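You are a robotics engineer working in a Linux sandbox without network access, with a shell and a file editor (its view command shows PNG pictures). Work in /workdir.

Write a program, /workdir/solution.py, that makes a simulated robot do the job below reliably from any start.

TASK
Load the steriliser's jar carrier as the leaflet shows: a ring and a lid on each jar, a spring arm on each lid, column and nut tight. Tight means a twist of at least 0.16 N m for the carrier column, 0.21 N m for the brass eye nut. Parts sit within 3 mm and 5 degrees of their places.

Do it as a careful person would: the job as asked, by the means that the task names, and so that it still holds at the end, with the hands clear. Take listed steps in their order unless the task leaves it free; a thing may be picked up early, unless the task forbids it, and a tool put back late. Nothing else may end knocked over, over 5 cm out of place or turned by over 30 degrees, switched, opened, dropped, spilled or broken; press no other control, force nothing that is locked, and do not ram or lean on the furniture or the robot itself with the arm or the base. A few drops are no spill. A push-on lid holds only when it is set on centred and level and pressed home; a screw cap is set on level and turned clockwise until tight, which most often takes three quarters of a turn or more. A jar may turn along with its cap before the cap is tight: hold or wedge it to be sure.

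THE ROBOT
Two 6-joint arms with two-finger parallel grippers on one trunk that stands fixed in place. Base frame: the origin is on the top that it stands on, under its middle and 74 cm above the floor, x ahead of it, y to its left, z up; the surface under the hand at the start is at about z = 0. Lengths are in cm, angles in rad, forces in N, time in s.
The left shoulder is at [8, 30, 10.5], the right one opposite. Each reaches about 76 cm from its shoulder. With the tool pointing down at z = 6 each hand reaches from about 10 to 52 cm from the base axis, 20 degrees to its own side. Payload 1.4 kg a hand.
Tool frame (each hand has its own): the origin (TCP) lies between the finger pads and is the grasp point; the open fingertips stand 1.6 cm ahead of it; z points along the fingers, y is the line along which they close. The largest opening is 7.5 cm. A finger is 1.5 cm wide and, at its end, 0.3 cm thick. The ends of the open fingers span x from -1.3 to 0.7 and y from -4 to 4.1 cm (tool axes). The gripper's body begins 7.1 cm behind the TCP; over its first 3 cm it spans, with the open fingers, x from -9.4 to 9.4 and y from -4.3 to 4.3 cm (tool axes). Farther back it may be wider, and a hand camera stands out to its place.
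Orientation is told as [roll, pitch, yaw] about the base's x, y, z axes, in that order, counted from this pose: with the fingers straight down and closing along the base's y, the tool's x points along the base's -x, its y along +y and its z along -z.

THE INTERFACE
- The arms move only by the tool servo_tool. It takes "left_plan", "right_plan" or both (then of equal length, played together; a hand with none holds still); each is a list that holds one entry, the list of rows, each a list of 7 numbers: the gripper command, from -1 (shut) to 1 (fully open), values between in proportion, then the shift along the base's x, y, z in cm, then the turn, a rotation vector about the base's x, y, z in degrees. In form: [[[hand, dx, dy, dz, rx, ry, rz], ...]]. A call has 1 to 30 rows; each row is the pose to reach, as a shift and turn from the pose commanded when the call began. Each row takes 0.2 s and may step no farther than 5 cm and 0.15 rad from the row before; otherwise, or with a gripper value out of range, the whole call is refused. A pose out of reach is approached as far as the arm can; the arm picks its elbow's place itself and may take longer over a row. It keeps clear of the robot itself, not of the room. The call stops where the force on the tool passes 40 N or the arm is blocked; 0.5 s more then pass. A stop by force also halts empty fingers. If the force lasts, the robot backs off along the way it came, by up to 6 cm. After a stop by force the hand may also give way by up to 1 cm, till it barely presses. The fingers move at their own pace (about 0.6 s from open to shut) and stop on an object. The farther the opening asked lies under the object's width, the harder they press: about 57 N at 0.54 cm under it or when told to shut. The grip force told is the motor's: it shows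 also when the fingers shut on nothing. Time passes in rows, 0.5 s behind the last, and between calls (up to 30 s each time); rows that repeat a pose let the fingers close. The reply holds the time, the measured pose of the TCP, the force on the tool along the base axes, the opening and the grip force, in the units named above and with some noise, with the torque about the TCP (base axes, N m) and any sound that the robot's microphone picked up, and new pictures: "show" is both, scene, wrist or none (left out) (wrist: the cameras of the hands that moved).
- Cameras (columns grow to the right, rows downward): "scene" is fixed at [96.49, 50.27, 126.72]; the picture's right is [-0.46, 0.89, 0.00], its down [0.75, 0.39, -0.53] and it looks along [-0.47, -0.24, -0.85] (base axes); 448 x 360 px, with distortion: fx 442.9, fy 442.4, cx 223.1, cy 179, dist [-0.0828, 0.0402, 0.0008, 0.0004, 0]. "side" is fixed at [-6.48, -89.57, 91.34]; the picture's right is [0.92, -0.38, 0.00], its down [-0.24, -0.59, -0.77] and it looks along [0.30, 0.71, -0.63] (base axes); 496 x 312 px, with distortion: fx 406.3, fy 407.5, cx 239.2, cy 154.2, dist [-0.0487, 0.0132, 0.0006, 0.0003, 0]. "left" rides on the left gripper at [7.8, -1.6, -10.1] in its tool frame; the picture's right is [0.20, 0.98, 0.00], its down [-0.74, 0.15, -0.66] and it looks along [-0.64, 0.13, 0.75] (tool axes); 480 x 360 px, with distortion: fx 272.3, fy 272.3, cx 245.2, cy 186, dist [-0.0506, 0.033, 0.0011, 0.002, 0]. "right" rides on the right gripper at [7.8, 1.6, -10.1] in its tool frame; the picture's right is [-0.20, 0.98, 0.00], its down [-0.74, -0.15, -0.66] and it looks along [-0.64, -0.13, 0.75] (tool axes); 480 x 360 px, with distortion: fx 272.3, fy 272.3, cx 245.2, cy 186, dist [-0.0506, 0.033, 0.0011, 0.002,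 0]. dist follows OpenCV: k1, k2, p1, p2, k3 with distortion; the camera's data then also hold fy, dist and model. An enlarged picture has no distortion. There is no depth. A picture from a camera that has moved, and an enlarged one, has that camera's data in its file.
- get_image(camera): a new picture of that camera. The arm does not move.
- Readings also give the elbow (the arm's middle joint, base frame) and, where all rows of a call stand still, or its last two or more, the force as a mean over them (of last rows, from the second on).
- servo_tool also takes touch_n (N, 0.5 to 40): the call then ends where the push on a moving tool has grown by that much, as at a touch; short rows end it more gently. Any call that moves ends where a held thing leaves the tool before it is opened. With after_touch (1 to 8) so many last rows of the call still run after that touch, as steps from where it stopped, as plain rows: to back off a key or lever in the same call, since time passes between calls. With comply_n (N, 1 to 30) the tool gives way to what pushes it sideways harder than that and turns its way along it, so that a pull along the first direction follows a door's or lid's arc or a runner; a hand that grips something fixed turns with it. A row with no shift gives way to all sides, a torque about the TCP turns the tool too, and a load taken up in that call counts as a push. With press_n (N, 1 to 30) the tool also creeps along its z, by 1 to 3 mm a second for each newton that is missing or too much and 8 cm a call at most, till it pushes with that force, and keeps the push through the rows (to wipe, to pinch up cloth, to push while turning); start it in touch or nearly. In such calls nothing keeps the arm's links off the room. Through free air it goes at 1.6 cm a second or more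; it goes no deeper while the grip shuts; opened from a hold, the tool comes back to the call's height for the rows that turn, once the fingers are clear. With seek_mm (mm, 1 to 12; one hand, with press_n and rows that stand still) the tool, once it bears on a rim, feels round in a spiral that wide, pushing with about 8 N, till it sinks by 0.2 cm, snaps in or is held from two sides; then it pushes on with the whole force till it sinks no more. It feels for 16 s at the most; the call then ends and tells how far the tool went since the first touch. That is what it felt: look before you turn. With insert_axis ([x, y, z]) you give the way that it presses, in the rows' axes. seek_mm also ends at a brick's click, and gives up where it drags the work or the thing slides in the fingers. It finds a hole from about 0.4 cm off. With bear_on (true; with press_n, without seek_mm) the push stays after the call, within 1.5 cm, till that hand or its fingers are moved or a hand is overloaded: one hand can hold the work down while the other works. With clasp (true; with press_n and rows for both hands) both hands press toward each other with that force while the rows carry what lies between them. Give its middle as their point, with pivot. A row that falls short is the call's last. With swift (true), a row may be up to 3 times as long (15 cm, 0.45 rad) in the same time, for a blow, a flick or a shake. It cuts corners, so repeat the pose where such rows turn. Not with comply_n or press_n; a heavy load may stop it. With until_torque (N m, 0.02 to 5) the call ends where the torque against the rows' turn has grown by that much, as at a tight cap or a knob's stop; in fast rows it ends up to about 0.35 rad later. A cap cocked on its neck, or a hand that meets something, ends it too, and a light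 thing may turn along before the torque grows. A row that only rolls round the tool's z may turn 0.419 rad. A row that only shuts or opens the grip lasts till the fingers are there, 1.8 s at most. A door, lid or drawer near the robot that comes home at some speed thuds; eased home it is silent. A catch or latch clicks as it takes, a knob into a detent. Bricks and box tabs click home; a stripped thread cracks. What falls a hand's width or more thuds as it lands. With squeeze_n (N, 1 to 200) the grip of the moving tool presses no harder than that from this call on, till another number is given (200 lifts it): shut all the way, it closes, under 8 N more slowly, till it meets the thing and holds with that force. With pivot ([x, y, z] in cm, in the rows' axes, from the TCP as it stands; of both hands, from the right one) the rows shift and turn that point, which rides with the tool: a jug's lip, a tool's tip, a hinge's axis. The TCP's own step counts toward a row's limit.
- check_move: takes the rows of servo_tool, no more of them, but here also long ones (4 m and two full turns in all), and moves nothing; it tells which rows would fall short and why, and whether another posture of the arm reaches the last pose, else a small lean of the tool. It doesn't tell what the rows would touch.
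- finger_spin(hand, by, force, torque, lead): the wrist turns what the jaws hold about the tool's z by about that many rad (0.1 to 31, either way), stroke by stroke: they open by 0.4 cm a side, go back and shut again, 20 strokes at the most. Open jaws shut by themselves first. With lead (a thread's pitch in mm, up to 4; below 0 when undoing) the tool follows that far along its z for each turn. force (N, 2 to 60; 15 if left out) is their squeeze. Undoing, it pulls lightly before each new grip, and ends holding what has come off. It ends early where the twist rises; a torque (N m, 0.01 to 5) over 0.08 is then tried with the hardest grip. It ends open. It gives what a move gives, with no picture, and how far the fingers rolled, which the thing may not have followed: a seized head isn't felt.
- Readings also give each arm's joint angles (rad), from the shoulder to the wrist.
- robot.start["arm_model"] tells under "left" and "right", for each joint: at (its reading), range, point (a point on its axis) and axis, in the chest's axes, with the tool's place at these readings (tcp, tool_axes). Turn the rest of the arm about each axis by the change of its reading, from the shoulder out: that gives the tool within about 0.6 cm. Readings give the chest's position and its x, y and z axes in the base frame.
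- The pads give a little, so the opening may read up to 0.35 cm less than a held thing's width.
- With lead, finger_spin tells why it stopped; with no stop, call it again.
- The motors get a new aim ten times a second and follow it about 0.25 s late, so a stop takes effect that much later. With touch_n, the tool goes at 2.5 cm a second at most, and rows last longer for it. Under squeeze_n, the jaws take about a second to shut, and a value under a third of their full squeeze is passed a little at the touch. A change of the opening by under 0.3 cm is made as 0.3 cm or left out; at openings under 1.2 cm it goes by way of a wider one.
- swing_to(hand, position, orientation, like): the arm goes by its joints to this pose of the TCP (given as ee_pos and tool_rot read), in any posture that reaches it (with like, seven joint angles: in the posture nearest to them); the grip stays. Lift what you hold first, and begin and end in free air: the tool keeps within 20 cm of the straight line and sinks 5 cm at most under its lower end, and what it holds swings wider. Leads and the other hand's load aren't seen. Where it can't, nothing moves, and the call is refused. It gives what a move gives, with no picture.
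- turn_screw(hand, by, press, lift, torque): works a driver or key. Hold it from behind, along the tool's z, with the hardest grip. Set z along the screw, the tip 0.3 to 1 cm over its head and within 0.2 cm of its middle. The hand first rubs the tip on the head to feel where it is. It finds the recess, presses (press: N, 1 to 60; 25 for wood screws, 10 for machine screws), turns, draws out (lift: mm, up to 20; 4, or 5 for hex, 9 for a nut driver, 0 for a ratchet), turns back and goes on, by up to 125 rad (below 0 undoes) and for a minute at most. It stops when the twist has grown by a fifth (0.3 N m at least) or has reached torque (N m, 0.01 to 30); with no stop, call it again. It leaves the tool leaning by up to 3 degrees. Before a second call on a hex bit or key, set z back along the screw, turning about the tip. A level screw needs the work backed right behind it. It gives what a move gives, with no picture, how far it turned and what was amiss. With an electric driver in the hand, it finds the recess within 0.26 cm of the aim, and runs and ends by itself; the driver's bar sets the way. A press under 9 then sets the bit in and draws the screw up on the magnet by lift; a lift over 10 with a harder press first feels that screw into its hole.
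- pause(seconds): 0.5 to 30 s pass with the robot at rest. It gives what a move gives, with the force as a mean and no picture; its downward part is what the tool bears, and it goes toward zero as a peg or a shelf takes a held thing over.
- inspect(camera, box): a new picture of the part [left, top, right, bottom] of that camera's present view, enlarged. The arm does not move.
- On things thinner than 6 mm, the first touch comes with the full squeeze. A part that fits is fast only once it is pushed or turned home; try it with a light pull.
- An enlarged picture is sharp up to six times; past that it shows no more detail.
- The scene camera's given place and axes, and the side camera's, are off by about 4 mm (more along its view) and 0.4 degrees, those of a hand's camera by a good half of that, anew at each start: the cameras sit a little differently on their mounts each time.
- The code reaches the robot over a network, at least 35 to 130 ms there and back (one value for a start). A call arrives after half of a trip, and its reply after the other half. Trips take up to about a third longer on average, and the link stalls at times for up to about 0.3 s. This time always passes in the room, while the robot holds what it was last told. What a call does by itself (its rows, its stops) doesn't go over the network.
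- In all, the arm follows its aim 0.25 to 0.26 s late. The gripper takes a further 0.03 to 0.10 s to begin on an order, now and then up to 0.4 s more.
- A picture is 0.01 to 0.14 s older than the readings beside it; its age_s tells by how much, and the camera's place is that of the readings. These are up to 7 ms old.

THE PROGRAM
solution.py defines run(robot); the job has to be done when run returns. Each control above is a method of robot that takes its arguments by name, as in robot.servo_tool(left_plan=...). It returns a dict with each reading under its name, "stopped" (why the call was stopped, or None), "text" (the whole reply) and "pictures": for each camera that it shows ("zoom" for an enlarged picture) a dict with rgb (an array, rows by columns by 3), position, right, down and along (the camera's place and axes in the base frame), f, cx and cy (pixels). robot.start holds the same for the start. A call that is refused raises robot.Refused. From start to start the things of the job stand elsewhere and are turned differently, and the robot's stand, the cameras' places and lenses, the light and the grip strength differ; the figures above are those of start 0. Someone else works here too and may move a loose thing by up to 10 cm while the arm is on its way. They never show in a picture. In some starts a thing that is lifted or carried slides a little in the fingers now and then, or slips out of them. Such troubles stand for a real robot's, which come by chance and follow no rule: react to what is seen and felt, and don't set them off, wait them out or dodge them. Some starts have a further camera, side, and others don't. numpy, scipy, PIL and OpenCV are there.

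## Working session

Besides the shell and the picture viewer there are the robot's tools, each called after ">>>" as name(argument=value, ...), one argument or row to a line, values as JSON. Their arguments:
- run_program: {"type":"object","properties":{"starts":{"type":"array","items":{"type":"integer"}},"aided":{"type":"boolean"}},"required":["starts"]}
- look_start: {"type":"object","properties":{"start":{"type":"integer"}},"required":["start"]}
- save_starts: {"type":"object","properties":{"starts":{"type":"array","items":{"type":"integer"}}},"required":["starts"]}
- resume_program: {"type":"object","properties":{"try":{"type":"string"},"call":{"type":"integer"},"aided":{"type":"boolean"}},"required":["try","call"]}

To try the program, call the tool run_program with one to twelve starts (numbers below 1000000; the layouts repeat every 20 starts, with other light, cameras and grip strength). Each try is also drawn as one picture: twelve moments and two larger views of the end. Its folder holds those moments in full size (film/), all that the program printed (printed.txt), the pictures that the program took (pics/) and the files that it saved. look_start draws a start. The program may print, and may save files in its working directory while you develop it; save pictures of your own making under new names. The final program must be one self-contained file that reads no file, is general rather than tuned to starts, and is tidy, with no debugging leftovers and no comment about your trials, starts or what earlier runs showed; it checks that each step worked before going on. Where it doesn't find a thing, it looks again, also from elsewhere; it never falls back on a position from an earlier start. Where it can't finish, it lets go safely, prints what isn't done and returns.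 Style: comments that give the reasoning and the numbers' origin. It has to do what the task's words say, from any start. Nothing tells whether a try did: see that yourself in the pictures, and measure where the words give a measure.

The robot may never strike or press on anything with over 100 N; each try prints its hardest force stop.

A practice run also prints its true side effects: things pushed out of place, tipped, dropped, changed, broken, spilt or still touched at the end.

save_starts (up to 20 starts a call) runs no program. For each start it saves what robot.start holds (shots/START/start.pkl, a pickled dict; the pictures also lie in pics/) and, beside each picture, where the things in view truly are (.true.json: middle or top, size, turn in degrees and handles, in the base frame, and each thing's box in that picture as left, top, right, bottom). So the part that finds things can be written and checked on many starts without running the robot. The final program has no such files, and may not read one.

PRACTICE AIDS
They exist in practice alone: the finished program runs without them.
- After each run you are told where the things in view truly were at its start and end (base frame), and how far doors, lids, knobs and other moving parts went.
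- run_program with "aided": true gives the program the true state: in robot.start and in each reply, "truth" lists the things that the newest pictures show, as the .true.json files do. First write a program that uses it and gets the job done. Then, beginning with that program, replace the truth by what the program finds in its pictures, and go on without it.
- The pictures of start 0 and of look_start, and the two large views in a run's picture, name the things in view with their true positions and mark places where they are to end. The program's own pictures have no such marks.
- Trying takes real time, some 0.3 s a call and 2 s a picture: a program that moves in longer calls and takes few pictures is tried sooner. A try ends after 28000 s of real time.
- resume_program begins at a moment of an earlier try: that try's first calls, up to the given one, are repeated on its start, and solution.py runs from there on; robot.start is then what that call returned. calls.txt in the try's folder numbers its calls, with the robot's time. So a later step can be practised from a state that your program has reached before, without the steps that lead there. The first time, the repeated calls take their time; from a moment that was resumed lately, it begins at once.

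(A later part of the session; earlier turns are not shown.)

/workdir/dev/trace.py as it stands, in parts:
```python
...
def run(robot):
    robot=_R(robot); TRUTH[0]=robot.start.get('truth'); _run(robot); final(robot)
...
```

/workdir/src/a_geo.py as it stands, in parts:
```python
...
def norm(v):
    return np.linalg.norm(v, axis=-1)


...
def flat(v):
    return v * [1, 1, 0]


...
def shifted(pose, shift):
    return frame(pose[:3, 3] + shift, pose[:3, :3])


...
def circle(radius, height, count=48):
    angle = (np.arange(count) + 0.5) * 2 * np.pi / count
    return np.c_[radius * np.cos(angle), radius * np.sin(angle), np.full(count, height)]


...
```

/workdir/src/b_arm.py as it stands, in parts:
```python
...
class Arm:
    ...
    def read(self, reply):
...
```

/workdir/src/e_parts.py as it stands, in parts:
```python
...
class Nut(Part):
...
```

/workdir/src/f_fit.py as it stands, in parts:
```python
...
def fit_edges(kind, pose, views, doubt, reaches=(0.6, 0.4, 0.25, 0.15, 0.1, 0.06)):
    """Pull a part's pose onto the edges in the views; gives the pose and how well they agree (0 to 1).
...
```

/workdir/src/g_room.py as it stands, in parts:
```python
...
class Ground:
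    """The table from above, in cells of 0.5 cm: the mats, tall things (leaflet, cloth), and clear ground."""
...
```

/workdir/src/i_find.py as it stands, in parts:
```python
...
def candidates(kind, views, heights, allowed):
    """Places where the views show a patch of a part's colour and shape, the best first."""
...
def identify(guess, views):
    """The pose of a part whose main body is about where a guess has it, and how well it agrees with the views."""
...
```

```bash
cd /workdir; cat src/k_job.py src/l_run.py
```

```text
# ---------------------------------------------------------------- the job

# Where to aim next (cm) when a part has come down on the rim; a stud catches within about 1 mm.
FEELERS = [np.zeros(3)] * 2 + [size * heading(angle * DEG) for size, angles in
                               ((0.1, (0, 180, 90, 270)), (0.17, (45, 225, 135, 315))) for angle in angles]
# The twist (N m) that the joints' friction can feign, with a margin: at rest, where the aims lie
# in the middle of their friction bands, and on the move, where the last joint's 0.15 and the others' add.
FEIGNED_TWIST = 0.14, 0.38
WIDE = 3.0  # how much wider than a screwed part the fingers open: on their way back they stray by up to 1 cm


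class Job(Scout):
    """Loads the carrier in the leaflet's order. The plate lies out of the right arm's reach,
    so the left hand puts everything on, and the right one brings what is too far for it."""

    def __init__(self, robot):
        super().__init__(robot)
        self.missed = []  # the tool's poses at which the fingers have missed a part

    # -- planning

    def best_goal(self, arm, part, grip, goals, rise, slack=0.0):
        """Of the poses that goals(grip) offers for a part, the least awkward one, with its cost."""
        poses, costs = goals(grip)
        costs = costs + self.room.awkwardness(arm, poses @ grip, part, part.width + 1.2, rise, slack)
        return (costs.min(), poses[costs.argmin()]) if len(poses) else (np.inf, None)

    def best_grip(self, arm, part, goals, rise=2.5):
        """The grip with which an arm can best take a part to one of the goals, with its cost."""
        best = np.inf, None
        if not part.grips():
            return best
        costs, grips = map(np.array, zip(*part.grips()))
        tools = part.pose @ grips
        costs += self.room.awkwardness(arm, tools, part, part.width + part.spare) + self.random.uniform(0, 0.1, len(costs))
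        for missed in self.missed:
            costs += 2 * (norm(place_all(tools, HAND[:, :3]) - place(missed, HAND[:, :3])).max(1) < 6)
        for i in np.argsort(costs):
            if costs[i] >= best[0] - 0.2:
                break
            cost = costs[i] + self.best_goal(arm, part, grips[i], goals, rise)[0]
            best = (cost, grips[i]) if cost < best[0] else best
        return best

    def spots(self, arm, part, size):
        """Clear, level places for a part that suit both this arm and the left one, with their costs."""
        ground = self.room.ground
        points = ground.points[::3, ::3].reshape(-1, 3)
        points = points + np.outer(ground.height(points), Z)
        gaps = np.min([-ground.at(ground.to_clear, points), np.abs(ground.at(ground.to_mat, points))]
                      + [other.distance(points + 0.5 * Z) - 1.5 for other in self.room.parts if other is not part], 0)
        own, left = (norm(flat(points - each.foot)) for each in (arm, self.left))
        # The arms work best 25 to 38 cm from their feet, and away from the robot's pole.
        drawbacks = np.array([left - 38, own - 42, 25 - left, 25 - own, 22 - norm(points), size + 4 - gaps])
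        # The mats have pegs of their own colour, which the map doesn't show.
        costs = np.maximum(drawbacks, 0).sum(0) / 4 + norm(points - part.middle) / 40 + 1.5 * (points[:, 2] > 0)
        chosen = []
        for i in np.argsort(costs):
            if gaps[i] > size + 1 and left[i] < 46 and all(norm(points[i] - points[j]) > 4 for j in chosen):
                chosen.append(i)
                if len(chosen) == 14:
                    break
        return points[chosen], costs[chosen]

    def standing_goals(self, arm, part):
        points, costs = self.spots(arm, part, part.radius)
        totter = part.totter if part.lies else 0.0
        poses = np.array([frame(point + Z * part.base * np.sin(totter)) @ spin for point in points for spin in spins(24)])

        def goals(grip):
            # Whatever tilt the part makes good by itself keeps the hand that much farther from the table.
            tilt = frame(rotation=rot(unit(cross(grip[:3, 2], -Z)) * totter))
            return poses.reshape(-1, 4, 4) @ tilt, np.repeat(costs, 24)
        return goals

    def lying_goals(self, arm, part):
        """Ways to lay a part down again so that one of the hands can then stand it up."""
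        points, costs = self.spots(arm, part, part.height / 2)
        level = along(part.pose, unit(flat(part.axis)), part.radius * Z - unit(flat(part.axis)) * part.height / 2)
        poses = np.array([frame(point) @ spin @ level for point in points for spin in spins(24)]).reshape(-1, 4, 4)
        grips = [grip for cost, grip in part.grips() if cost == 0 and 0.62 < -grip[2, 2] < 0.73]  # 45 and 50 degrees
        then = np.min([self.room.awkwardness(each, poses @ grip, part, part.width + part.spare)
                       for each in self.arms for grip in grips], 0)
        good = np.isfinite(then)
        return lambda grip: (poses[good], (np.repeat(costs, 24) + 2 * then)[good])

    # -- taking and leaving

    def approach(self, arm, part, tool):
        """Bring the open fingers round a part, looking on the way; tells whether they have got there.

        The robot's own guard may hold the hand back, or a finger may come down on something."""
        arm.line(tool(part.clear), step=1)
        arm.settle(tool(part.clear), within=0.2, tries=2)
        if norm(arm.tip - tool(part.clear)[:3, 3]) > 1:
            return False
        self.observe(arm, part, 0.2, 0.04)
        arm.line(tool(0.7), step=0.5)
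        sink = 0.0
        for _ in range(4):
            # Friction leaves a stretched arm some millimetres high or low; aiming lower presses with a few newtons at most.
            arm.edge_to(shifted(tool(0), -sink * Z), free=False)
            off = arm.tip - tool(0)[:3, 3]
            if not 0.13 < norm(off) < 1.5:
                break
            sink = np.clip(sink + 0.7 * (off[2] - np.clip(off[2], -0.05, 0.1)), -0.5, 0.6)
        return norm(off) < 0.9

    def take(self, arm, part, grip):
        """Take a part with this grip, unless a look from near by, or an obstacle, calls for another."""
        self.make_way(arm)
        opening, planned = part.width + part.spare, part.pose
        arm.open_to(opening)
        # A fit may spin a part about its axis, which is nothing to the fingers.
        tool = lambda back: drawn_back(along(planned, part.axis, part.pose[:3, 3]) @ grip, back)
        if not self.gets_to(arm, *(tool(back) for back in (6, 4.5, part.clear))):
            return self.missed.append(tool(0))
        self.examine(arm, part)
        if (between(part.axis, planned[:3, 2]) > 20 * DEG
                or np.isinf(self.room.awkwardness(arm, tool(0)[None], part, opening, slack=0.15)[0])):
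            return
        if not self.approach(arm, part, tool):
            self.withdraw(arm, opening)
            return self.missed.append(tool(0))
        arm.open_to(0, 3, squeeze_n=part.squeeze)
        if abs(arm.width - part.width) > min(0.6, 0.45 * part.width):
            self.missed.append(tool(0))
            self.withdraw(arm, opening)
            raise Lost(part)
        # Closing has drawn the part into the middle between the fingers.
        hold = inverse(arm.pose) @ part.pose
        arm.held, arm.hold = part, shifted(hold, Y * (inverse(grip)[1, 3] - hold[1, 3]))
        # At the end of its reach the arm can only lift a part by drawing it in as well.
        lifts = (shifted(arm.pose, 2.3 * Z + inward * unit(flat(arm.foot - arm.tip))) for inward in (0, 0.7, 1.5))
        arm.line(next((lift for lift in lifts if arm.straight([lift]) is not None), arm.pose), step=0.6)
        self.observe_held(arm)

    def withdraw(self, arm, width):
        """Open, and leave along the fingers; where that is too high for the arm, partly to the side."""
        arm.follow([arm.q], free=False)
        arm.open_to(width, 3)
        for back, aside in ((4, 0), (3, 0), (2, 3), (2, -3), (1, 3), (1, -3)):
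            lifted = drawn_back(arm.pose, back, 0.5)
            path = arm.straight([lifted, lifted @ frame(-aside * X)], 0.8)
            if path is not None:
                arm.follow(path, free=False)
                return

    def release(self, arm):
        part = arm.let_go()
        self.withdraw(arm, part.width + min(part.spare - 0.5, 1.4))
        return part

    def set_down(self, arm, goals):
        part = arm.held
        tool = lambda height: shifted(goal, Z * height) @ inverse(arm.hold)
        for _ in range(3):
            # The part never sits in the fingers just as planned, which may cost the last of the room.
            hold, (cost, goal) = arm.hold, self.best_goal(arm, part, inverse(arm.hold), goals, 2.5, slack=1.2)
            if not np.isfinite(cost):
                raise Failed(f"there is no place to set the {part.name} down")
            self.go(arm, tool(2.4), tool(1.5))
            self.observe_held(arm)
            if alike(hold, arm.hold):
                break
        arm.line(tool(0.7), step=0.5)
        arm.edge_to(tool(0.3), twist=2.0, free=False)
        arm.line(tool(-0.1), step=0.15, free=False, push=(0, 1))
        part.pose = arm.pose @ arm.hold
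        # The mats' pegs and bars are a centimetre high.
        if self.room.ground.height(part.middle) and part.middle[2] - type(part)(goal).middle[2] > 0.7:
            self.room.parts.append(Holder(part))
            arm.line(tool(2.4), step=0.5, free=False)
            raise Failed(f"something lies where the {part.name} was to be set down")
        self.release(arm)
        if not part.lies:
            part.pose = along(part.pose, Z, flat(goal[:3, 3]) + Z * self.room.ground.height(goal[:3, 3]))
        self.examine(arm, part)

    def bring(self, part):
        """Stand a part where the left hand can take it well, or lay it so that it can be stood up."""
        for make_goals in (self.standing_goals, self.lying_goals)[:1 + part.lies]:
            options = [(arm, make_goals(arm, part)) for arm in self.arms]
            (cost, grip), arm, goals = min(((self.best_grip(arm, part, goals), arm, goals) for arm, goals in options),
                                           key=lambda option: option[0][0])
            if np.isfinite(cost):
                self.take(arm, part, grip)
                if arm.held:
                    self.set_down(arm, goals)
                return True
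        return False

    # -- putting on

    def line_up(self, arm, seat):
        """Hold the part just over its seat and look at both, until neither turns out to be elsewhere."""
        height = 1.4 if seat.kind is Ring else seat.rim + 1.2
        aside = frame(-1.6 * X * isinstance(seat.under, Stud))  # straight over the stud, the part would hide it
        near = lambda grip, poses: (poses, norm(poses[:, :3, 0] - (arm.pose @ arm.hold)[:3, 0])
                                    * (norm(flat(arm.tip - seat.pose[:3, 3])) < 4))
        for _ in range(4):
            cost, goal = self.best_goal(arm, arm.held, inverse(arm.hold), lambda grip: near(grip, seat.poses(grip)),
                                        height, slack=0.2)
            if not np.isfinite(cost):
                return False
            tool, before = shifted(goal, Z * height) @ inverse(arm.hold) @ aside, (seat.pose, arm.hold)
            if norm(tool[:3, 3] - arm.tip) > 1 or norm(rotvec(tool @ inverse(arm.pose))) > 0.15:
                self.go(arm, shifted(tool, 0.6 * Z), tool)
            arm.line(tool, step=0.4)
            self.observe_seat(arm, seat)
            if self.observe_held(arm) and all(map(alike, before, (seat.pose, arm.hold))):
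                return True
        return False

    def lower(self, arm, seat):
        """Lower the held part into its seat. It creeps, since the joints stick and slip by a millimetre or two."""
        part = arm.held
        for feeler in FEELERS:
            if not self.line_up(arm, seat):
                return False
            home, foot = seat.home(arm.pose @ arm.hold), arm.hold[:3, 3]
            tool = lambda height: shifted(home, feeler + Z * height) @ inverse(arm.hold)
            height = lambda: place(arm.pose, foot)[2] - home[2, 3]
            for above in (1.0, 0.7, 0.4, 0.2, 0.05)[not isinstance(seat.under, Stud):]:
                arm.edge_to(tool(seat.rim + above), foot, part.twist, free=above > 0.3)
            arm.edge_to(tool(seat.rim - 0.5), foot, part.twist, free=False, push=(0, 1))
            if height() < seat.rim - 0.15:
                arm.line(shifted(arm.pose, Z * (part.thread - 0.05 - height())), step=0.25, free=False, push=(0, 1.5))
                if height() < part.thread + min(0.35, seat.rim / 2):
                    return True
            arm.line(shifted(arm.pose, Z * (seat.rim + 1.2 - height())), step=0.4, free=False)
        return False

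    def hook(self, arm, seat):
        """Dip the ring's free side round the neck and draw it against it, which centres it for its short fall."""
        if not self.line_up(arm, seat):
            return False
        grip = inverse(arm.hold)
        pinch = unit(flat(place(grip, 1.1 * Z)))
        direction = bearing((arm.pose @ arm.hold)[:3, :3] @ pinch)
        for gap, above in ((0.3, 1.1), (0.3, 0.7), (0.2, 0.4), (0.1, 0.25), (-0.05, 0.2), (-0.2, 0.2)):
            arm.edge_to(seat.hooked(grip, direction, gap, above) @ grip, place(arm.hold, -Ring.hole * pinch), 1.5,
                        free=gap > 0.15)
        return True

    def nudge(self, seat, ring):
        """Push a ring that hangs askew on the neck from its low side until the finger meets the jar.

        The ring then touches the neck there, so its high side is free to drop."""
        arm = self.left
        self.make_way(arm)
        low = unit(flat(seat.off(ring) + Ring.radius * ring.axis))
        # The fingers stand as round a lid, but reach half a centimetre below the shoulder.
        beside = Lid(frame(seat.pose[:3, 3] - 0.7 * Z + flat(seat.off(ring)) / 2))
        ways = list(itertools.product((90, -90), (0, 12, -12, 24, -24), (0, 15, -15, 30, -30)))
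        tools = np.array([beside.pose @ beside.grip(bearing(low) + (side + turn) * DEG, lean * DEG) for side, turn, lean in ways])
        costs = self.room.awkwardness(arm, tools, ring, OPENING) + np.abs(ways) @ [0, 0.05, 0.02]
        if np.isinf(costs.min()):
            raise Failed("the hand cannot get at a ring that hangs askew")
        tool = tools[costs.argmin()]
        arm.open_to(OPENING)
        self.go(arm, *(drawn_back(tool, back) for back in (4, 2.5)))
        arm.line(tool, step=0.6, free=False)
        tool = shifted(tool, -flat(seat.off(ring)) / 2)
        arm.line(tool, step=0.3, free=False)
        arm.open_to(Jar.width + 1.2, 2)
        inward = -tool[:3, 1] * np.sign(tool[:3, 1] @ low)
        for way in (0.4, 0.65, 0.8, 0):
            arm.edge_to(shifted(tool, way * inward), free=False)
        self.withdraw(arm, OPENING)
        ring.pose = seat.home(ring.pose)
        self.check(seat, ring)

    # -- screwing

    def stroke(self, arm, seat):
        """Tool poses, 10 degrees apart, along the longest clockwise turn that the hand can make round a part."""
        part, runs = seat.part, []
        for lean in (0, 10, 20):
            tools = shifted(seat.pose, Z * part.thread / 2) @ spins(36)[::-1] @ part.grip(0, lean * DEG)
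            # The wrist's last joint cannot turn right round, so the circle is cut where it is farthest out.
            tools = np.roll(tools, -np.abs(arm.postures(tools)[:, 5]).argmax(), 0)
            good = (arm.leeway(tools) > 0.15) & (self.room.clearance(arm, tools, hand_balls(part.width + WIDE), part) > 0)
            runs += [tools[list(run)] for ok, run in itertools.groupby(range(36), lambda i: good[i]) if ok]
            run = max(runs, key=len, default=[])
            if len(run) >= 8:
                return run[max(len(run) - 18, 0) // 2:][:18]
        raise Failed(f"the hand has no room to turn the {part.name}")

    def screw(self, seat):
        """Turn the part that sits on its thread clockwise, stroke by stroke, until it is tight."""
        arm, part, seated = self.left, seat.part, False
        opening = part.width + WIDE
        self.make_way(arm)
        arm.open_to(opening)
        first = self.stroke(arm, seat)[0]
        self.go(arm, *(drawn_back(first, back) for back in (4.5, 3.3, 2)))
        arm.line(drawn_back(first, part.clear), step=0.5)
        arm.settle(drawn_back(first, part.clear), within=0.2, tries=2)
        for _ in range(20):
            before = self.plate.pose
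            self.observe_plate(arm)
            seated = seated or self.turned_along(before)
            tools = self.stroke(arm, seat)
            arm.line(tools[0], step=0.5)
            if norm(arm.tip - tools[0][:3, 3]) > 1.5:
                self.withdraw(arm, opening)
                raise Failed(f"the fingers did not get round the {part.name}")
            arm.settle(tools[0], within=0.08)
            # At 15 N the fingers slip at about 0.27 N m, which spares the thread on the way down.
            arm.open_to(0, 3, squeeze_n=50 if seated else 15)
            if abs(arm.width - part.width) > 0.55:
                self.withdraw(arm, opening)
                self.search(self.plate)
                self.loaded.remove(part)
                seat.part = None
                raise Lost(part)
            if seated and self.tighten(arm, part):
                self.withdraw(arm, opening)
                return
            seated = seated or self.run_down(arm, tools)
            arm.follow([arm.q], free=False)
            arm.open_to(opening, 2)
            arm.line(*tools[norm(tools[:, :3, 0] - arm.pose[:3, 0]).argmin()::-1], step=2.6)
        raise Failed(f"the {part.name} did not come tight")

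    def turned_along(self, before):
        return rotvec(self.plate.pose @ inverse(before))[2] < -3 * DEG

    @staticmethod
    def run_down(arm, tools):
        """One stroke; tells whether the part has met its seat. Running freely it takes under 0.1 N m.

        The light plate tends to turn along from then on, so the hand bears down and goes 20 degrees at a time."""
        push = 4
        for i in range(1, len(tools), 2):
            arm.line(*tools[i:i + 2], step=2.0, free=False, push=(push * (i > 1), push))
            if arm.torque[2] > 0.16:
                return True
        return False

    def tighten(self, arm, part):
        """Turn on in steps of 8 degrees; tells whether the twist has surely passed what is asked.

        The column comes to a hard stop, which shows as a sudden twist. The nut bends the spring and so
        tightens gradually, which shows in the readings at rest. The hand bears down meanwhile:
        the plate then turns along only at some 0.6 N m, which is tight as well."""
        push, start, stops, firm = 15, self.plate.pose, 0, 0
        for _ in range(8):
            arm.follow([arm.q] * 3, free=False, push=(0, push))
            goal = turned(arm.pose, rot(-Z * 8 * DEG), self.plate.middle)
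            limit = part.tight + FEIGNED_TWIST[1] - arm.torque[2]
            arm.line(goal, step=0.25, free=False, push=(push, push), until_torque=float(max(limit, 0.2)))
            stops += "torque" in str(arm.reply["stopped"])
            firm += arm.torque[2] > part.tight + FEIGNED_TWIST[0]
            self.observe_plate(arm)
            if stops == 2 or stops + firm >= 3 or self.turned_along(start):
                return True
        return False

    # -- the steps

    def loose(self, kind):
        """The parts of a kind that are not on yet, the nearest first."""
        parts = [part for part in self.room.parts if isinstance(part, kind) and part not in self.loaded]
        return sorted(parts, key=lambda part: norm(flat(part.middle - self.left.foot)))

    def check(self, seat, part):
        """Look whether a part sits in its seat; if so, it goes with the plate from now on."""
        self.observe_plate(self.left)
        self.examine(self.left, part)
        if seat.holds(part):
            part.pose = seat.home(part.pose)
            seat.part = part
            self.loaded.append(part)

    def pick(self, seat):
        """Take a part for a seat with the left hand, or else bring one to where that can be done."""
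        arm = self.left
        if self.room.unknown or not self.loose(seat.kind):
            self.survey()
        # One that has come down on the carrier is in the way of the others, most of all on this very seat.
        parts = sorted(self.loose(seat.kind), key=lambda part: norm(flat(part.middle - self.plate.middle)) > Plate.radius)
        parts = [part for part in parts if norm(flat(seat.off(part))) < 4] or parts
        for part in parts:
            if seat.holds(part):
                self.look_down(arm, part)
                return self.check(seat, part)
            if seat.kind is Ring and norm(flat(seat.off(part))) < 1.1:
                return self.nudge(seat, part)
            if not part.lies:
                cost, grip = self.best_grip(arm, part, lambda grip: (seat.poses(grip), 0.0), seat.rim + 1.2)
                if cost < 5:
                    return self.take(arm, part, grip)
        # If none can be got at, a neighbour has to make room.
        neighbours = sorted((other for other in self.loose(KINDS) if other not in parts
                             and any(part.distance(other.middle) < other.radius + 6 for part in parts)),
                            key=lambda other: parts[0].distance(other.middle) - other.radius)
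        if not any(self.bring(part) for part in parts + neighbours):
            self.room.daring += 0.7
            raise Failed(f"no hand can get the {seat.kind.name} to its place")

    def put(self, seat):
        arm = self.left
        if (self.hook if seat.kind is Ring else self.lower)(arm, seat):
            part = self.release(arm)
            part.pose = seat.home(part.pose)
            self.check(seat, part)
        else:
            self.set_down(arm, self.standing_goals(arm, arm.held))

    def fill(self, seat):
        """Go on from whatever state a mishap leaves, until the seat has its part."""
        failures, mishap, self.missed, self.room.daring = 0, None, [], 0.0
        for _ in range(30):
            try:
                if mishap is not None:
                    print(mishap)
                    self.search(mishap.part) if isinstance(mishap, Lost) else self.empty_hands()
                    mishap = None
                if seat.part is not None:
                    if seat.part.thread:
                        self.screw(seat)
                    return seat.part
                (self.put if isinstance(self.left.held, seat.kind) else self.pick)(seat)
            except Failed as failure:
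                mishap, failures = failure, failures + (not isinstance(failure, Lost))
                if failures > 5:
                    raise
        raise Failed(f"the {seat.kind.name} could not be put on")

    def empty_hands(self):
        for arm in self.arms:
            if arm.held:
                self.set_down(arm, self.standing_goals(arm, arm.held))

    def load(self):
        """The heights are the parts' own, stacked: plate, jar's shoulder, ring, lid, spring's hub."""
        plate = self.plate
        shoulder = PLATE_TOP + Jar.shoulder
        lid_top = shoulder + Ring.height + Lid.height
        stud_top = PLATE_TOP + Column.height
        self.room.parts += [Holder(part) for part in self.loose((Ring, Spring))]
        self.fill(Seat(plate, Column, PLATE_TOP * Z, Plate.height - PLATE_TOP))
        # The far cups come first: the hand leans in from the arm's side.
        cups = sorted(Plate.cups, key=lambda cup: -norm(flat(place(plate.pose, cup) - self.left.foot)))
        tops = [self.fill(Seat(plate, Jar, cup, Plate.height - PLATE_TOP)) for cup in cups]
        for kind, height in ((Ring, shoulder), (Lid, shoulder + Ring.height)):
            tops = [self.fill(Seat(plate, kind, flat(cup) + Z * height, PLATE_TOP + Jar.height - height, top))
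                    for cup, top in zip(cups, tops)]
        stud = Stud(plate.pose @ frame((stud_top - Stud.height) * Z))
        self.loaded.append(stud)
        seats = [Seat(plate, kind, Z * height, stud_top - height, stud)
                 for kind, height in ((Spring, lid_top), (Nut, lid_top + Spring.height))]
        spring, _ = map(self.fill, seats)
        # The nut may have dragged the spring round with it.
        self.look_down(self.left, spring)
        self.observe_plate(self.left)
        if not (self.observe(self.left, spring) and seats[0].holds(spring)):
            raise Failed("the spring's arms are not seen on the lids")


def run(robot):
    job = Job(robot)
    try:
        job.calibrate_arms()
        job.survey()
        job.load()
        print("The carrier is loaded.")
    except (Failed, robot.Refused) as failure:
        print(f"Not done: {failure}. On the carrier so far: {[part.name for part in job.loaded]}")
    for step in (job.empty_hands, *(lambda arm=arm: job.park(arm) for arm in job.arms)):
        try:
            step()
        except (Failed, robot.Refused) as failure:
            print(f"Not tidied up: {failure}")
```

```bash
cd /workdir; cat dev/t13.py; cat dev/t14.py; cat dev/sub.py; cat dev/fk.sh; cat dev/mk.sh; cat dev/ld.py
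```

```text
exec(open('/workdir/dev/ld.py').read()); exec(open('/workdir/dev/st.py').read())
import re,time
mode=sys.argv[1]; out=[]
if 'b' in mode: Nut.solids=[(1.45,0,3.4),(1.2,3.4,4.4)]
if 'k' in mode:
    def best_fit(kind, poses, views, doubt):
        if len(poses) > 3:
            rough = [fit_edges(kind, pose, views, doubt, (0.9, 0.6, 0.35, 0.2)) for pose in poses]
            poses = [pose for pose, _ in sorted(rough, key=lambda fit: -fit[1])[:3+len(poses)//20]]
        return max((fit_edges(kind, pose, views, doubt) for pose in poses), key=lambda fit: fit[1])
if 'w' in mode or 'W' in mode:
    _sh=showing
    def showing(kind,table,pose,view):
        t,p,x,n,l=_sh(kind,table,pose,view)
        if view.focal[0]<300 or 'W' in mode: l=l*np.where(t[:,0],1,.25)
        return t,p,x,n,l
t0=time.time()
for run in sorted(d[14:] for d in glob.glob('/workdir/runs/040*')+glob.glob('/workdir/runs/037*')):
    L=open(rn(run)+'/log.txt').read().split('FILL 1 ')[0].split('\n'); n0=int([l for l in L if 'SURVEY' in l][0].split()[1][1:])
    m=[m for l in L if (m:=re.search(r'v(\d+) +confirm (eye nut) (True|False) [\d.]+ \[([^\]]*)\].*err \[([^\]]*)\] true tilt (\d+)',l))][0]
    vs=[v for v in [lv(run,n) for n in range(n0+1,n0+21)] if v.focal[0]<300]; v=lv(run,int(m[1])); c=np.array(m[4].split(),float)-np.array(m[5].split(),float)
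    p=min([p for s,p in candidates(Nut,vs,[Nut.level],1)],key=lambda p:norm(p-c)); usual=Nut(frame(rotation=Nut.attitudes()[0])); rng=np.random.default_rng(0)
    for i in range(2):
        pose,s0=identify(Nut(shifted(usual.pose,p+i*flat(rng.normal(size=3))*.5-usual.bulk)),vs); e0=norm(Nut(pose).middle-c)
        pose,s=identify(Nut(pose),vs+[v]); pose,s2=fit_edges(Nut,pose,[v],[.3]*3+[.05]*3)
        out.append((run[-2:],s0,s,s2,e0,norm(Nut(pose).middle-c),abs(between(pose[:3,2],Z)/DEG-int(m[6]))))
r=np.array([x[1:] for x in out]); print(mode,len(r),'first wrong',(r[:,3]>1).sum(),'then wrong',((r[:,4]>.8)|(r[:,5]>7)).sum(),'scores',*[np.percentile(r[:,i],[0,10,50]) for i in range(3)],round(time.time()-t0))
print('   ',[(x[0],np.round(x[1:],2).tolist()) for x in out if x[5]>.8 or x[6]>7])
exec(open('/workdir/dev/ld.py').read()); exec(open('/workdir/dev/st.py').read())
import re,time
Nut.solids=[(1.45,0,3.4),(1.2,3.4,4.4)]; ims=[];LL=[]
for run in ('037_start45','037_start51','037_start62','040_start72'):
    L=open(rn(run)+'/log.txt').read().split('FILL 1 ')[0].split('\n'); n0=int([l for l in L if 'SURVEY' in l][0].split()[1][1:])
    m=[m for l in L if (m:=re.search(r'v(\d+) +confirm (eye nut) (True|False) [\d.]+ \[([^\]]*)\].*err \[([^\]]*)\] true tilt (\d+)',l))][0]
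    vs=[v for v in [lv(run,n) for n in range(n0+1,n0+21)] if v.focal[0]<300]; v=lv(run,int(m[1])); c=np.array(m[4].split(),float)-np.array(m[5].split(),float)
    p=min([p for s,p in candidates(Nut,vs,[Nut.level],1)],key=lambda p:norm(p-c)); usual=Nut(frame(rotation=Nut.attitudes()[0]))
    used=[]; _b=best_fit
    def best_fit(k,p,vv,d): used[:]=vv; return _b(k,p,vv,d)
    pose,s0=identify(Nut(shifted(usual.pose,p-usual.bulk)),vs); print(run,p,c,Nut(pose).middle,s0); best_fit=_b
    for w in used+[v]:
        Nut.hull0=Nut.hull; u=w.pixels(c+circle(3.6,0)); 
        im=bgr(w,0); cc=(u.min(0)+u.max(0))/2; N=280; s=N/np.ptp(u,axis=0).max(); M=np.array([[s,0,N/2-s*cc[0]],[0,s,N/2-s*cc[1]]]); im=cv2.warpAffine(im,M,(N,N),flags=cv2.INTER_CUBIC)
        t,_,px,_,_=showing(Nut,np.r_[Nut.outline,Nut.details],pose,w)
        for q,tt in zip(px,t[:,0]): cv2.circle(im,tuple((16*(M@np.r_[q,1])).round().astype(int)),16,(255,255,0) if tt else (255,0,255),-1,cv2.LINE_AA,4)
        ims.append(im); LL.append(run[-2:])
cv2.imwrite('/workdir/v/a.png',mont(ims,4,1,LL))
def sub(f,a,b,n=1):
    f='/workdir/src/'+[x for x in __import__('os').listdir('/workdir/src') if x.startswith(f)][0]
    s=open(f).read(); assert s.count(a)>=1,(f,a); open(f,'w').write(s.replace(a,b) if n==0 else s.replace(a,b,n))
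def between(f,a,b,new):
    f='/workdir/src/'+[x for x in __import__('os').listdir('/workdir/src') if x.startswith(f)][0]
    s=open(f).read(); i=s.index(a); j=s.index(b,i) if b else len(s); open(f,'w').write(s[:i]+new+s[j:])
cd /workdir; ls -d runs/030* runs/031* | sed 's/runs.//' | xargs -P2 -n1 python3 -W ignore dev/fake.py 2>&1 | tail -${1:-40}
#!/bin/bash
# usage: mk.sh [extra files]  : src/*.py + hook + extras
cd /workdir; cat src/*.py dev/hook.py "$@" > solution.py; python3 -c "import ast;ast.parse(open('solution.py').read())"
import glob,pickle,os,sys
sys.path.insert(0,'/workdir/dev')
for _f in sorted(glob.glob('/workdir/src/*.py')): exec(compile(open(_f).read(),_f,'exec'))
np.set_printoptions(precision=2, suppress=True, linewidth=220)
from mont import mont
def lv(run,n=None):
    f=run if n is None else '%s/views_%03d.pkl'%(rn(run),n)
    d=pickle.load(open(f,'rb')); v=View.__new__(View); v.__dict__.update(d)
    v.rgb=cv2.imdecode(d['png'],1); v.free=cv2.imdecode(d['free'],0); v.n=int(f[-7:-4]); v.file=f; return v
def rn(run):
    return run if '/' in run else sorted(glob.glob('/workdir/runs/%s*'%run))[-1]
def lvs(run): return [lv(f) for f in sorted(glob.glob(rn(run)+'/views_*.pkl'))]
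class Fake:
    def __init__(s,i): s.start=pickle.load(open('/workdir/shots/%d/start.pkl'%(i%20),'rb'))
def bgr(v,mask=True):
    im=v.rgb[:,:,::-1].copy()
    if mask: cv2.drawContours(im,cv2.findContours(v.free,cv2.RETR_LIST,cv2.CHAIN_APPROX_NONE)[0],-1,(255,0,255),1)
    return im
def things(name,tr): return [t for t in tr if name in t['name']]
_lv=lv
def lv(*a):
    v=_lv(*a); v.slopes={}; return v
KNAMES={'base':Plate,'cherry':Jar,'jar ring':Ring,'jar lid':Lid,'spring':Spring,'column':Column,'nut':Nut}
def kind_of(name): return [k for n,k in KNAMES.items() if n in name][0]
def draw(v,kind,pose,S=2,enh=False,crop=True,col=(0,255,255)):
    im=bgr(v,0)
    if enh:
        f=im.astype(np.float32); b=cv2.GaussianBlur(f,(0,0),15); im=np.clip(128+(cv2.GaussianBlur(f,(0,0),.7)-b)*3+(b-128)*.6,0,255).astype(np.uint8)
    u=v.pixels(place(pose,kind(pose).hull)); c=(u.min(0)+u.max(0))/2; w=(u.max(0)-u.min(0)).max()*1.15
    N=int(240*S); s=N/w; M=np.array([[s,0,N/2-s*c[0]],[0,s,N/2-s*c[1]]])
    im=cv2.warpAffine(im,M,(N,N),flags=cv2.INTER_CUBIC)
    sh=np.r_[kind.outline,kind.details]
    for p in showing(kind,sh,pose,v)[2]: cv2.circle(im,tuple((16*(M@np.r_[p,1])).round().astype(int)),int(10*S),col,-1,cv2.LINE_AA,4)
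    return im
def groups(run):
    W=pickle.load(open(rn(run)+'/W.pkl','rb')); vs=[v for v in lvs(run) if v.tag not in('cal','survey')]; out=[]
    for t in W['T']:
        c=place(W['W'],np.array(t['centre'])); g=[v for v in vs if v.tag==t['name']]
        g=[v for v in g if min((x for x in W['T'] if x['name']==t['name']),key=lambda x:norm(v.pixels(place(W['W'],np.array(x['centre'])))-v.size/2)) is t]
        if g: out.append((kind_of(t['name']),t,c,g))
    return out
```

```bash
cd /workdir; cat dev/st.py; python3 - <<'E'
s=open('dev/t13.py').read()
s=s.replace("""        out.append((run[-2:]""","""        if 'c' in mode and s2<.5:
            fits=[(pose,s2)]
            for off in np.r_[[0*X],circle(1.3,0,5)][:6 if 'C' in mode else 1]:
                q,_=identify(Nut(shifted(pose,off)),[v]); fits.append(fit_edges(Nut,q,[v],[.3]*3+[.05]*3))
            pose,s2=max(fits,key=lambda f:f[1])
        if 'p' in mode and s2<.5:
            fits=[(pose,s2)]
            for _,pt in candidates(Nut,[v],[Nut.level],norm(flat(Ground.points-Nut(pose).middle))<4)[:1]:
                q,_=identify(Nut(shifted(usual.pose,pt-usual.bulk)),[v]); fits.append(fit_edges(Nut,q,[v],[.3]*3+[.05]*3))
            pose,s2=max(fits,key=lambda f:f[1])
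        out.append((run[-2:]""")
open('dev/t13.py','w').write(s)
E
(ulimit -v 3000000; python3 -W ignore dev/t13.py bcC > /tmp/o1 2>&1 &  python3 -W ignore dev/t13.py bp > /tmp/o2 2>&1; wait); cat /tmp/o1 /tmp/o2
```

```text
class Dummy: pass
def state(run,k=-1):
    f=sorted(glob.glob(rn(run)+'/state_*.pkl'))[k]
    class U(pickle.Unpickler):
        def persistent_load(s,n): return globals().get(n,Dummy)
    job,start,n,T=U(open(f,'rb')).load(); job.start=start
    tr={}
    T=truth(int(rn(run).split('start')[-1])) if 0 else T
    return job,T
def true_frame(job,T):
    b=things('base',T)[0]; P=frame([*b['centre'][:2],0],rot(Z*b['yaw']*DEG))
    return same_way(job.plate.pose,P)@inverse(P)
bcC 44 first wrong 15 then wrong 0 scores [0.46 0.52 0.6 ] [0.35 0.48 0.56] [0.44 0.53 0.59] 202
    []
bp 44 first wrong 15 then wrong 0 scores [0.46 0.52 0.6 ] [0.35 0.48 0.56] [0.4  0.53 0.59] 176
    []
```

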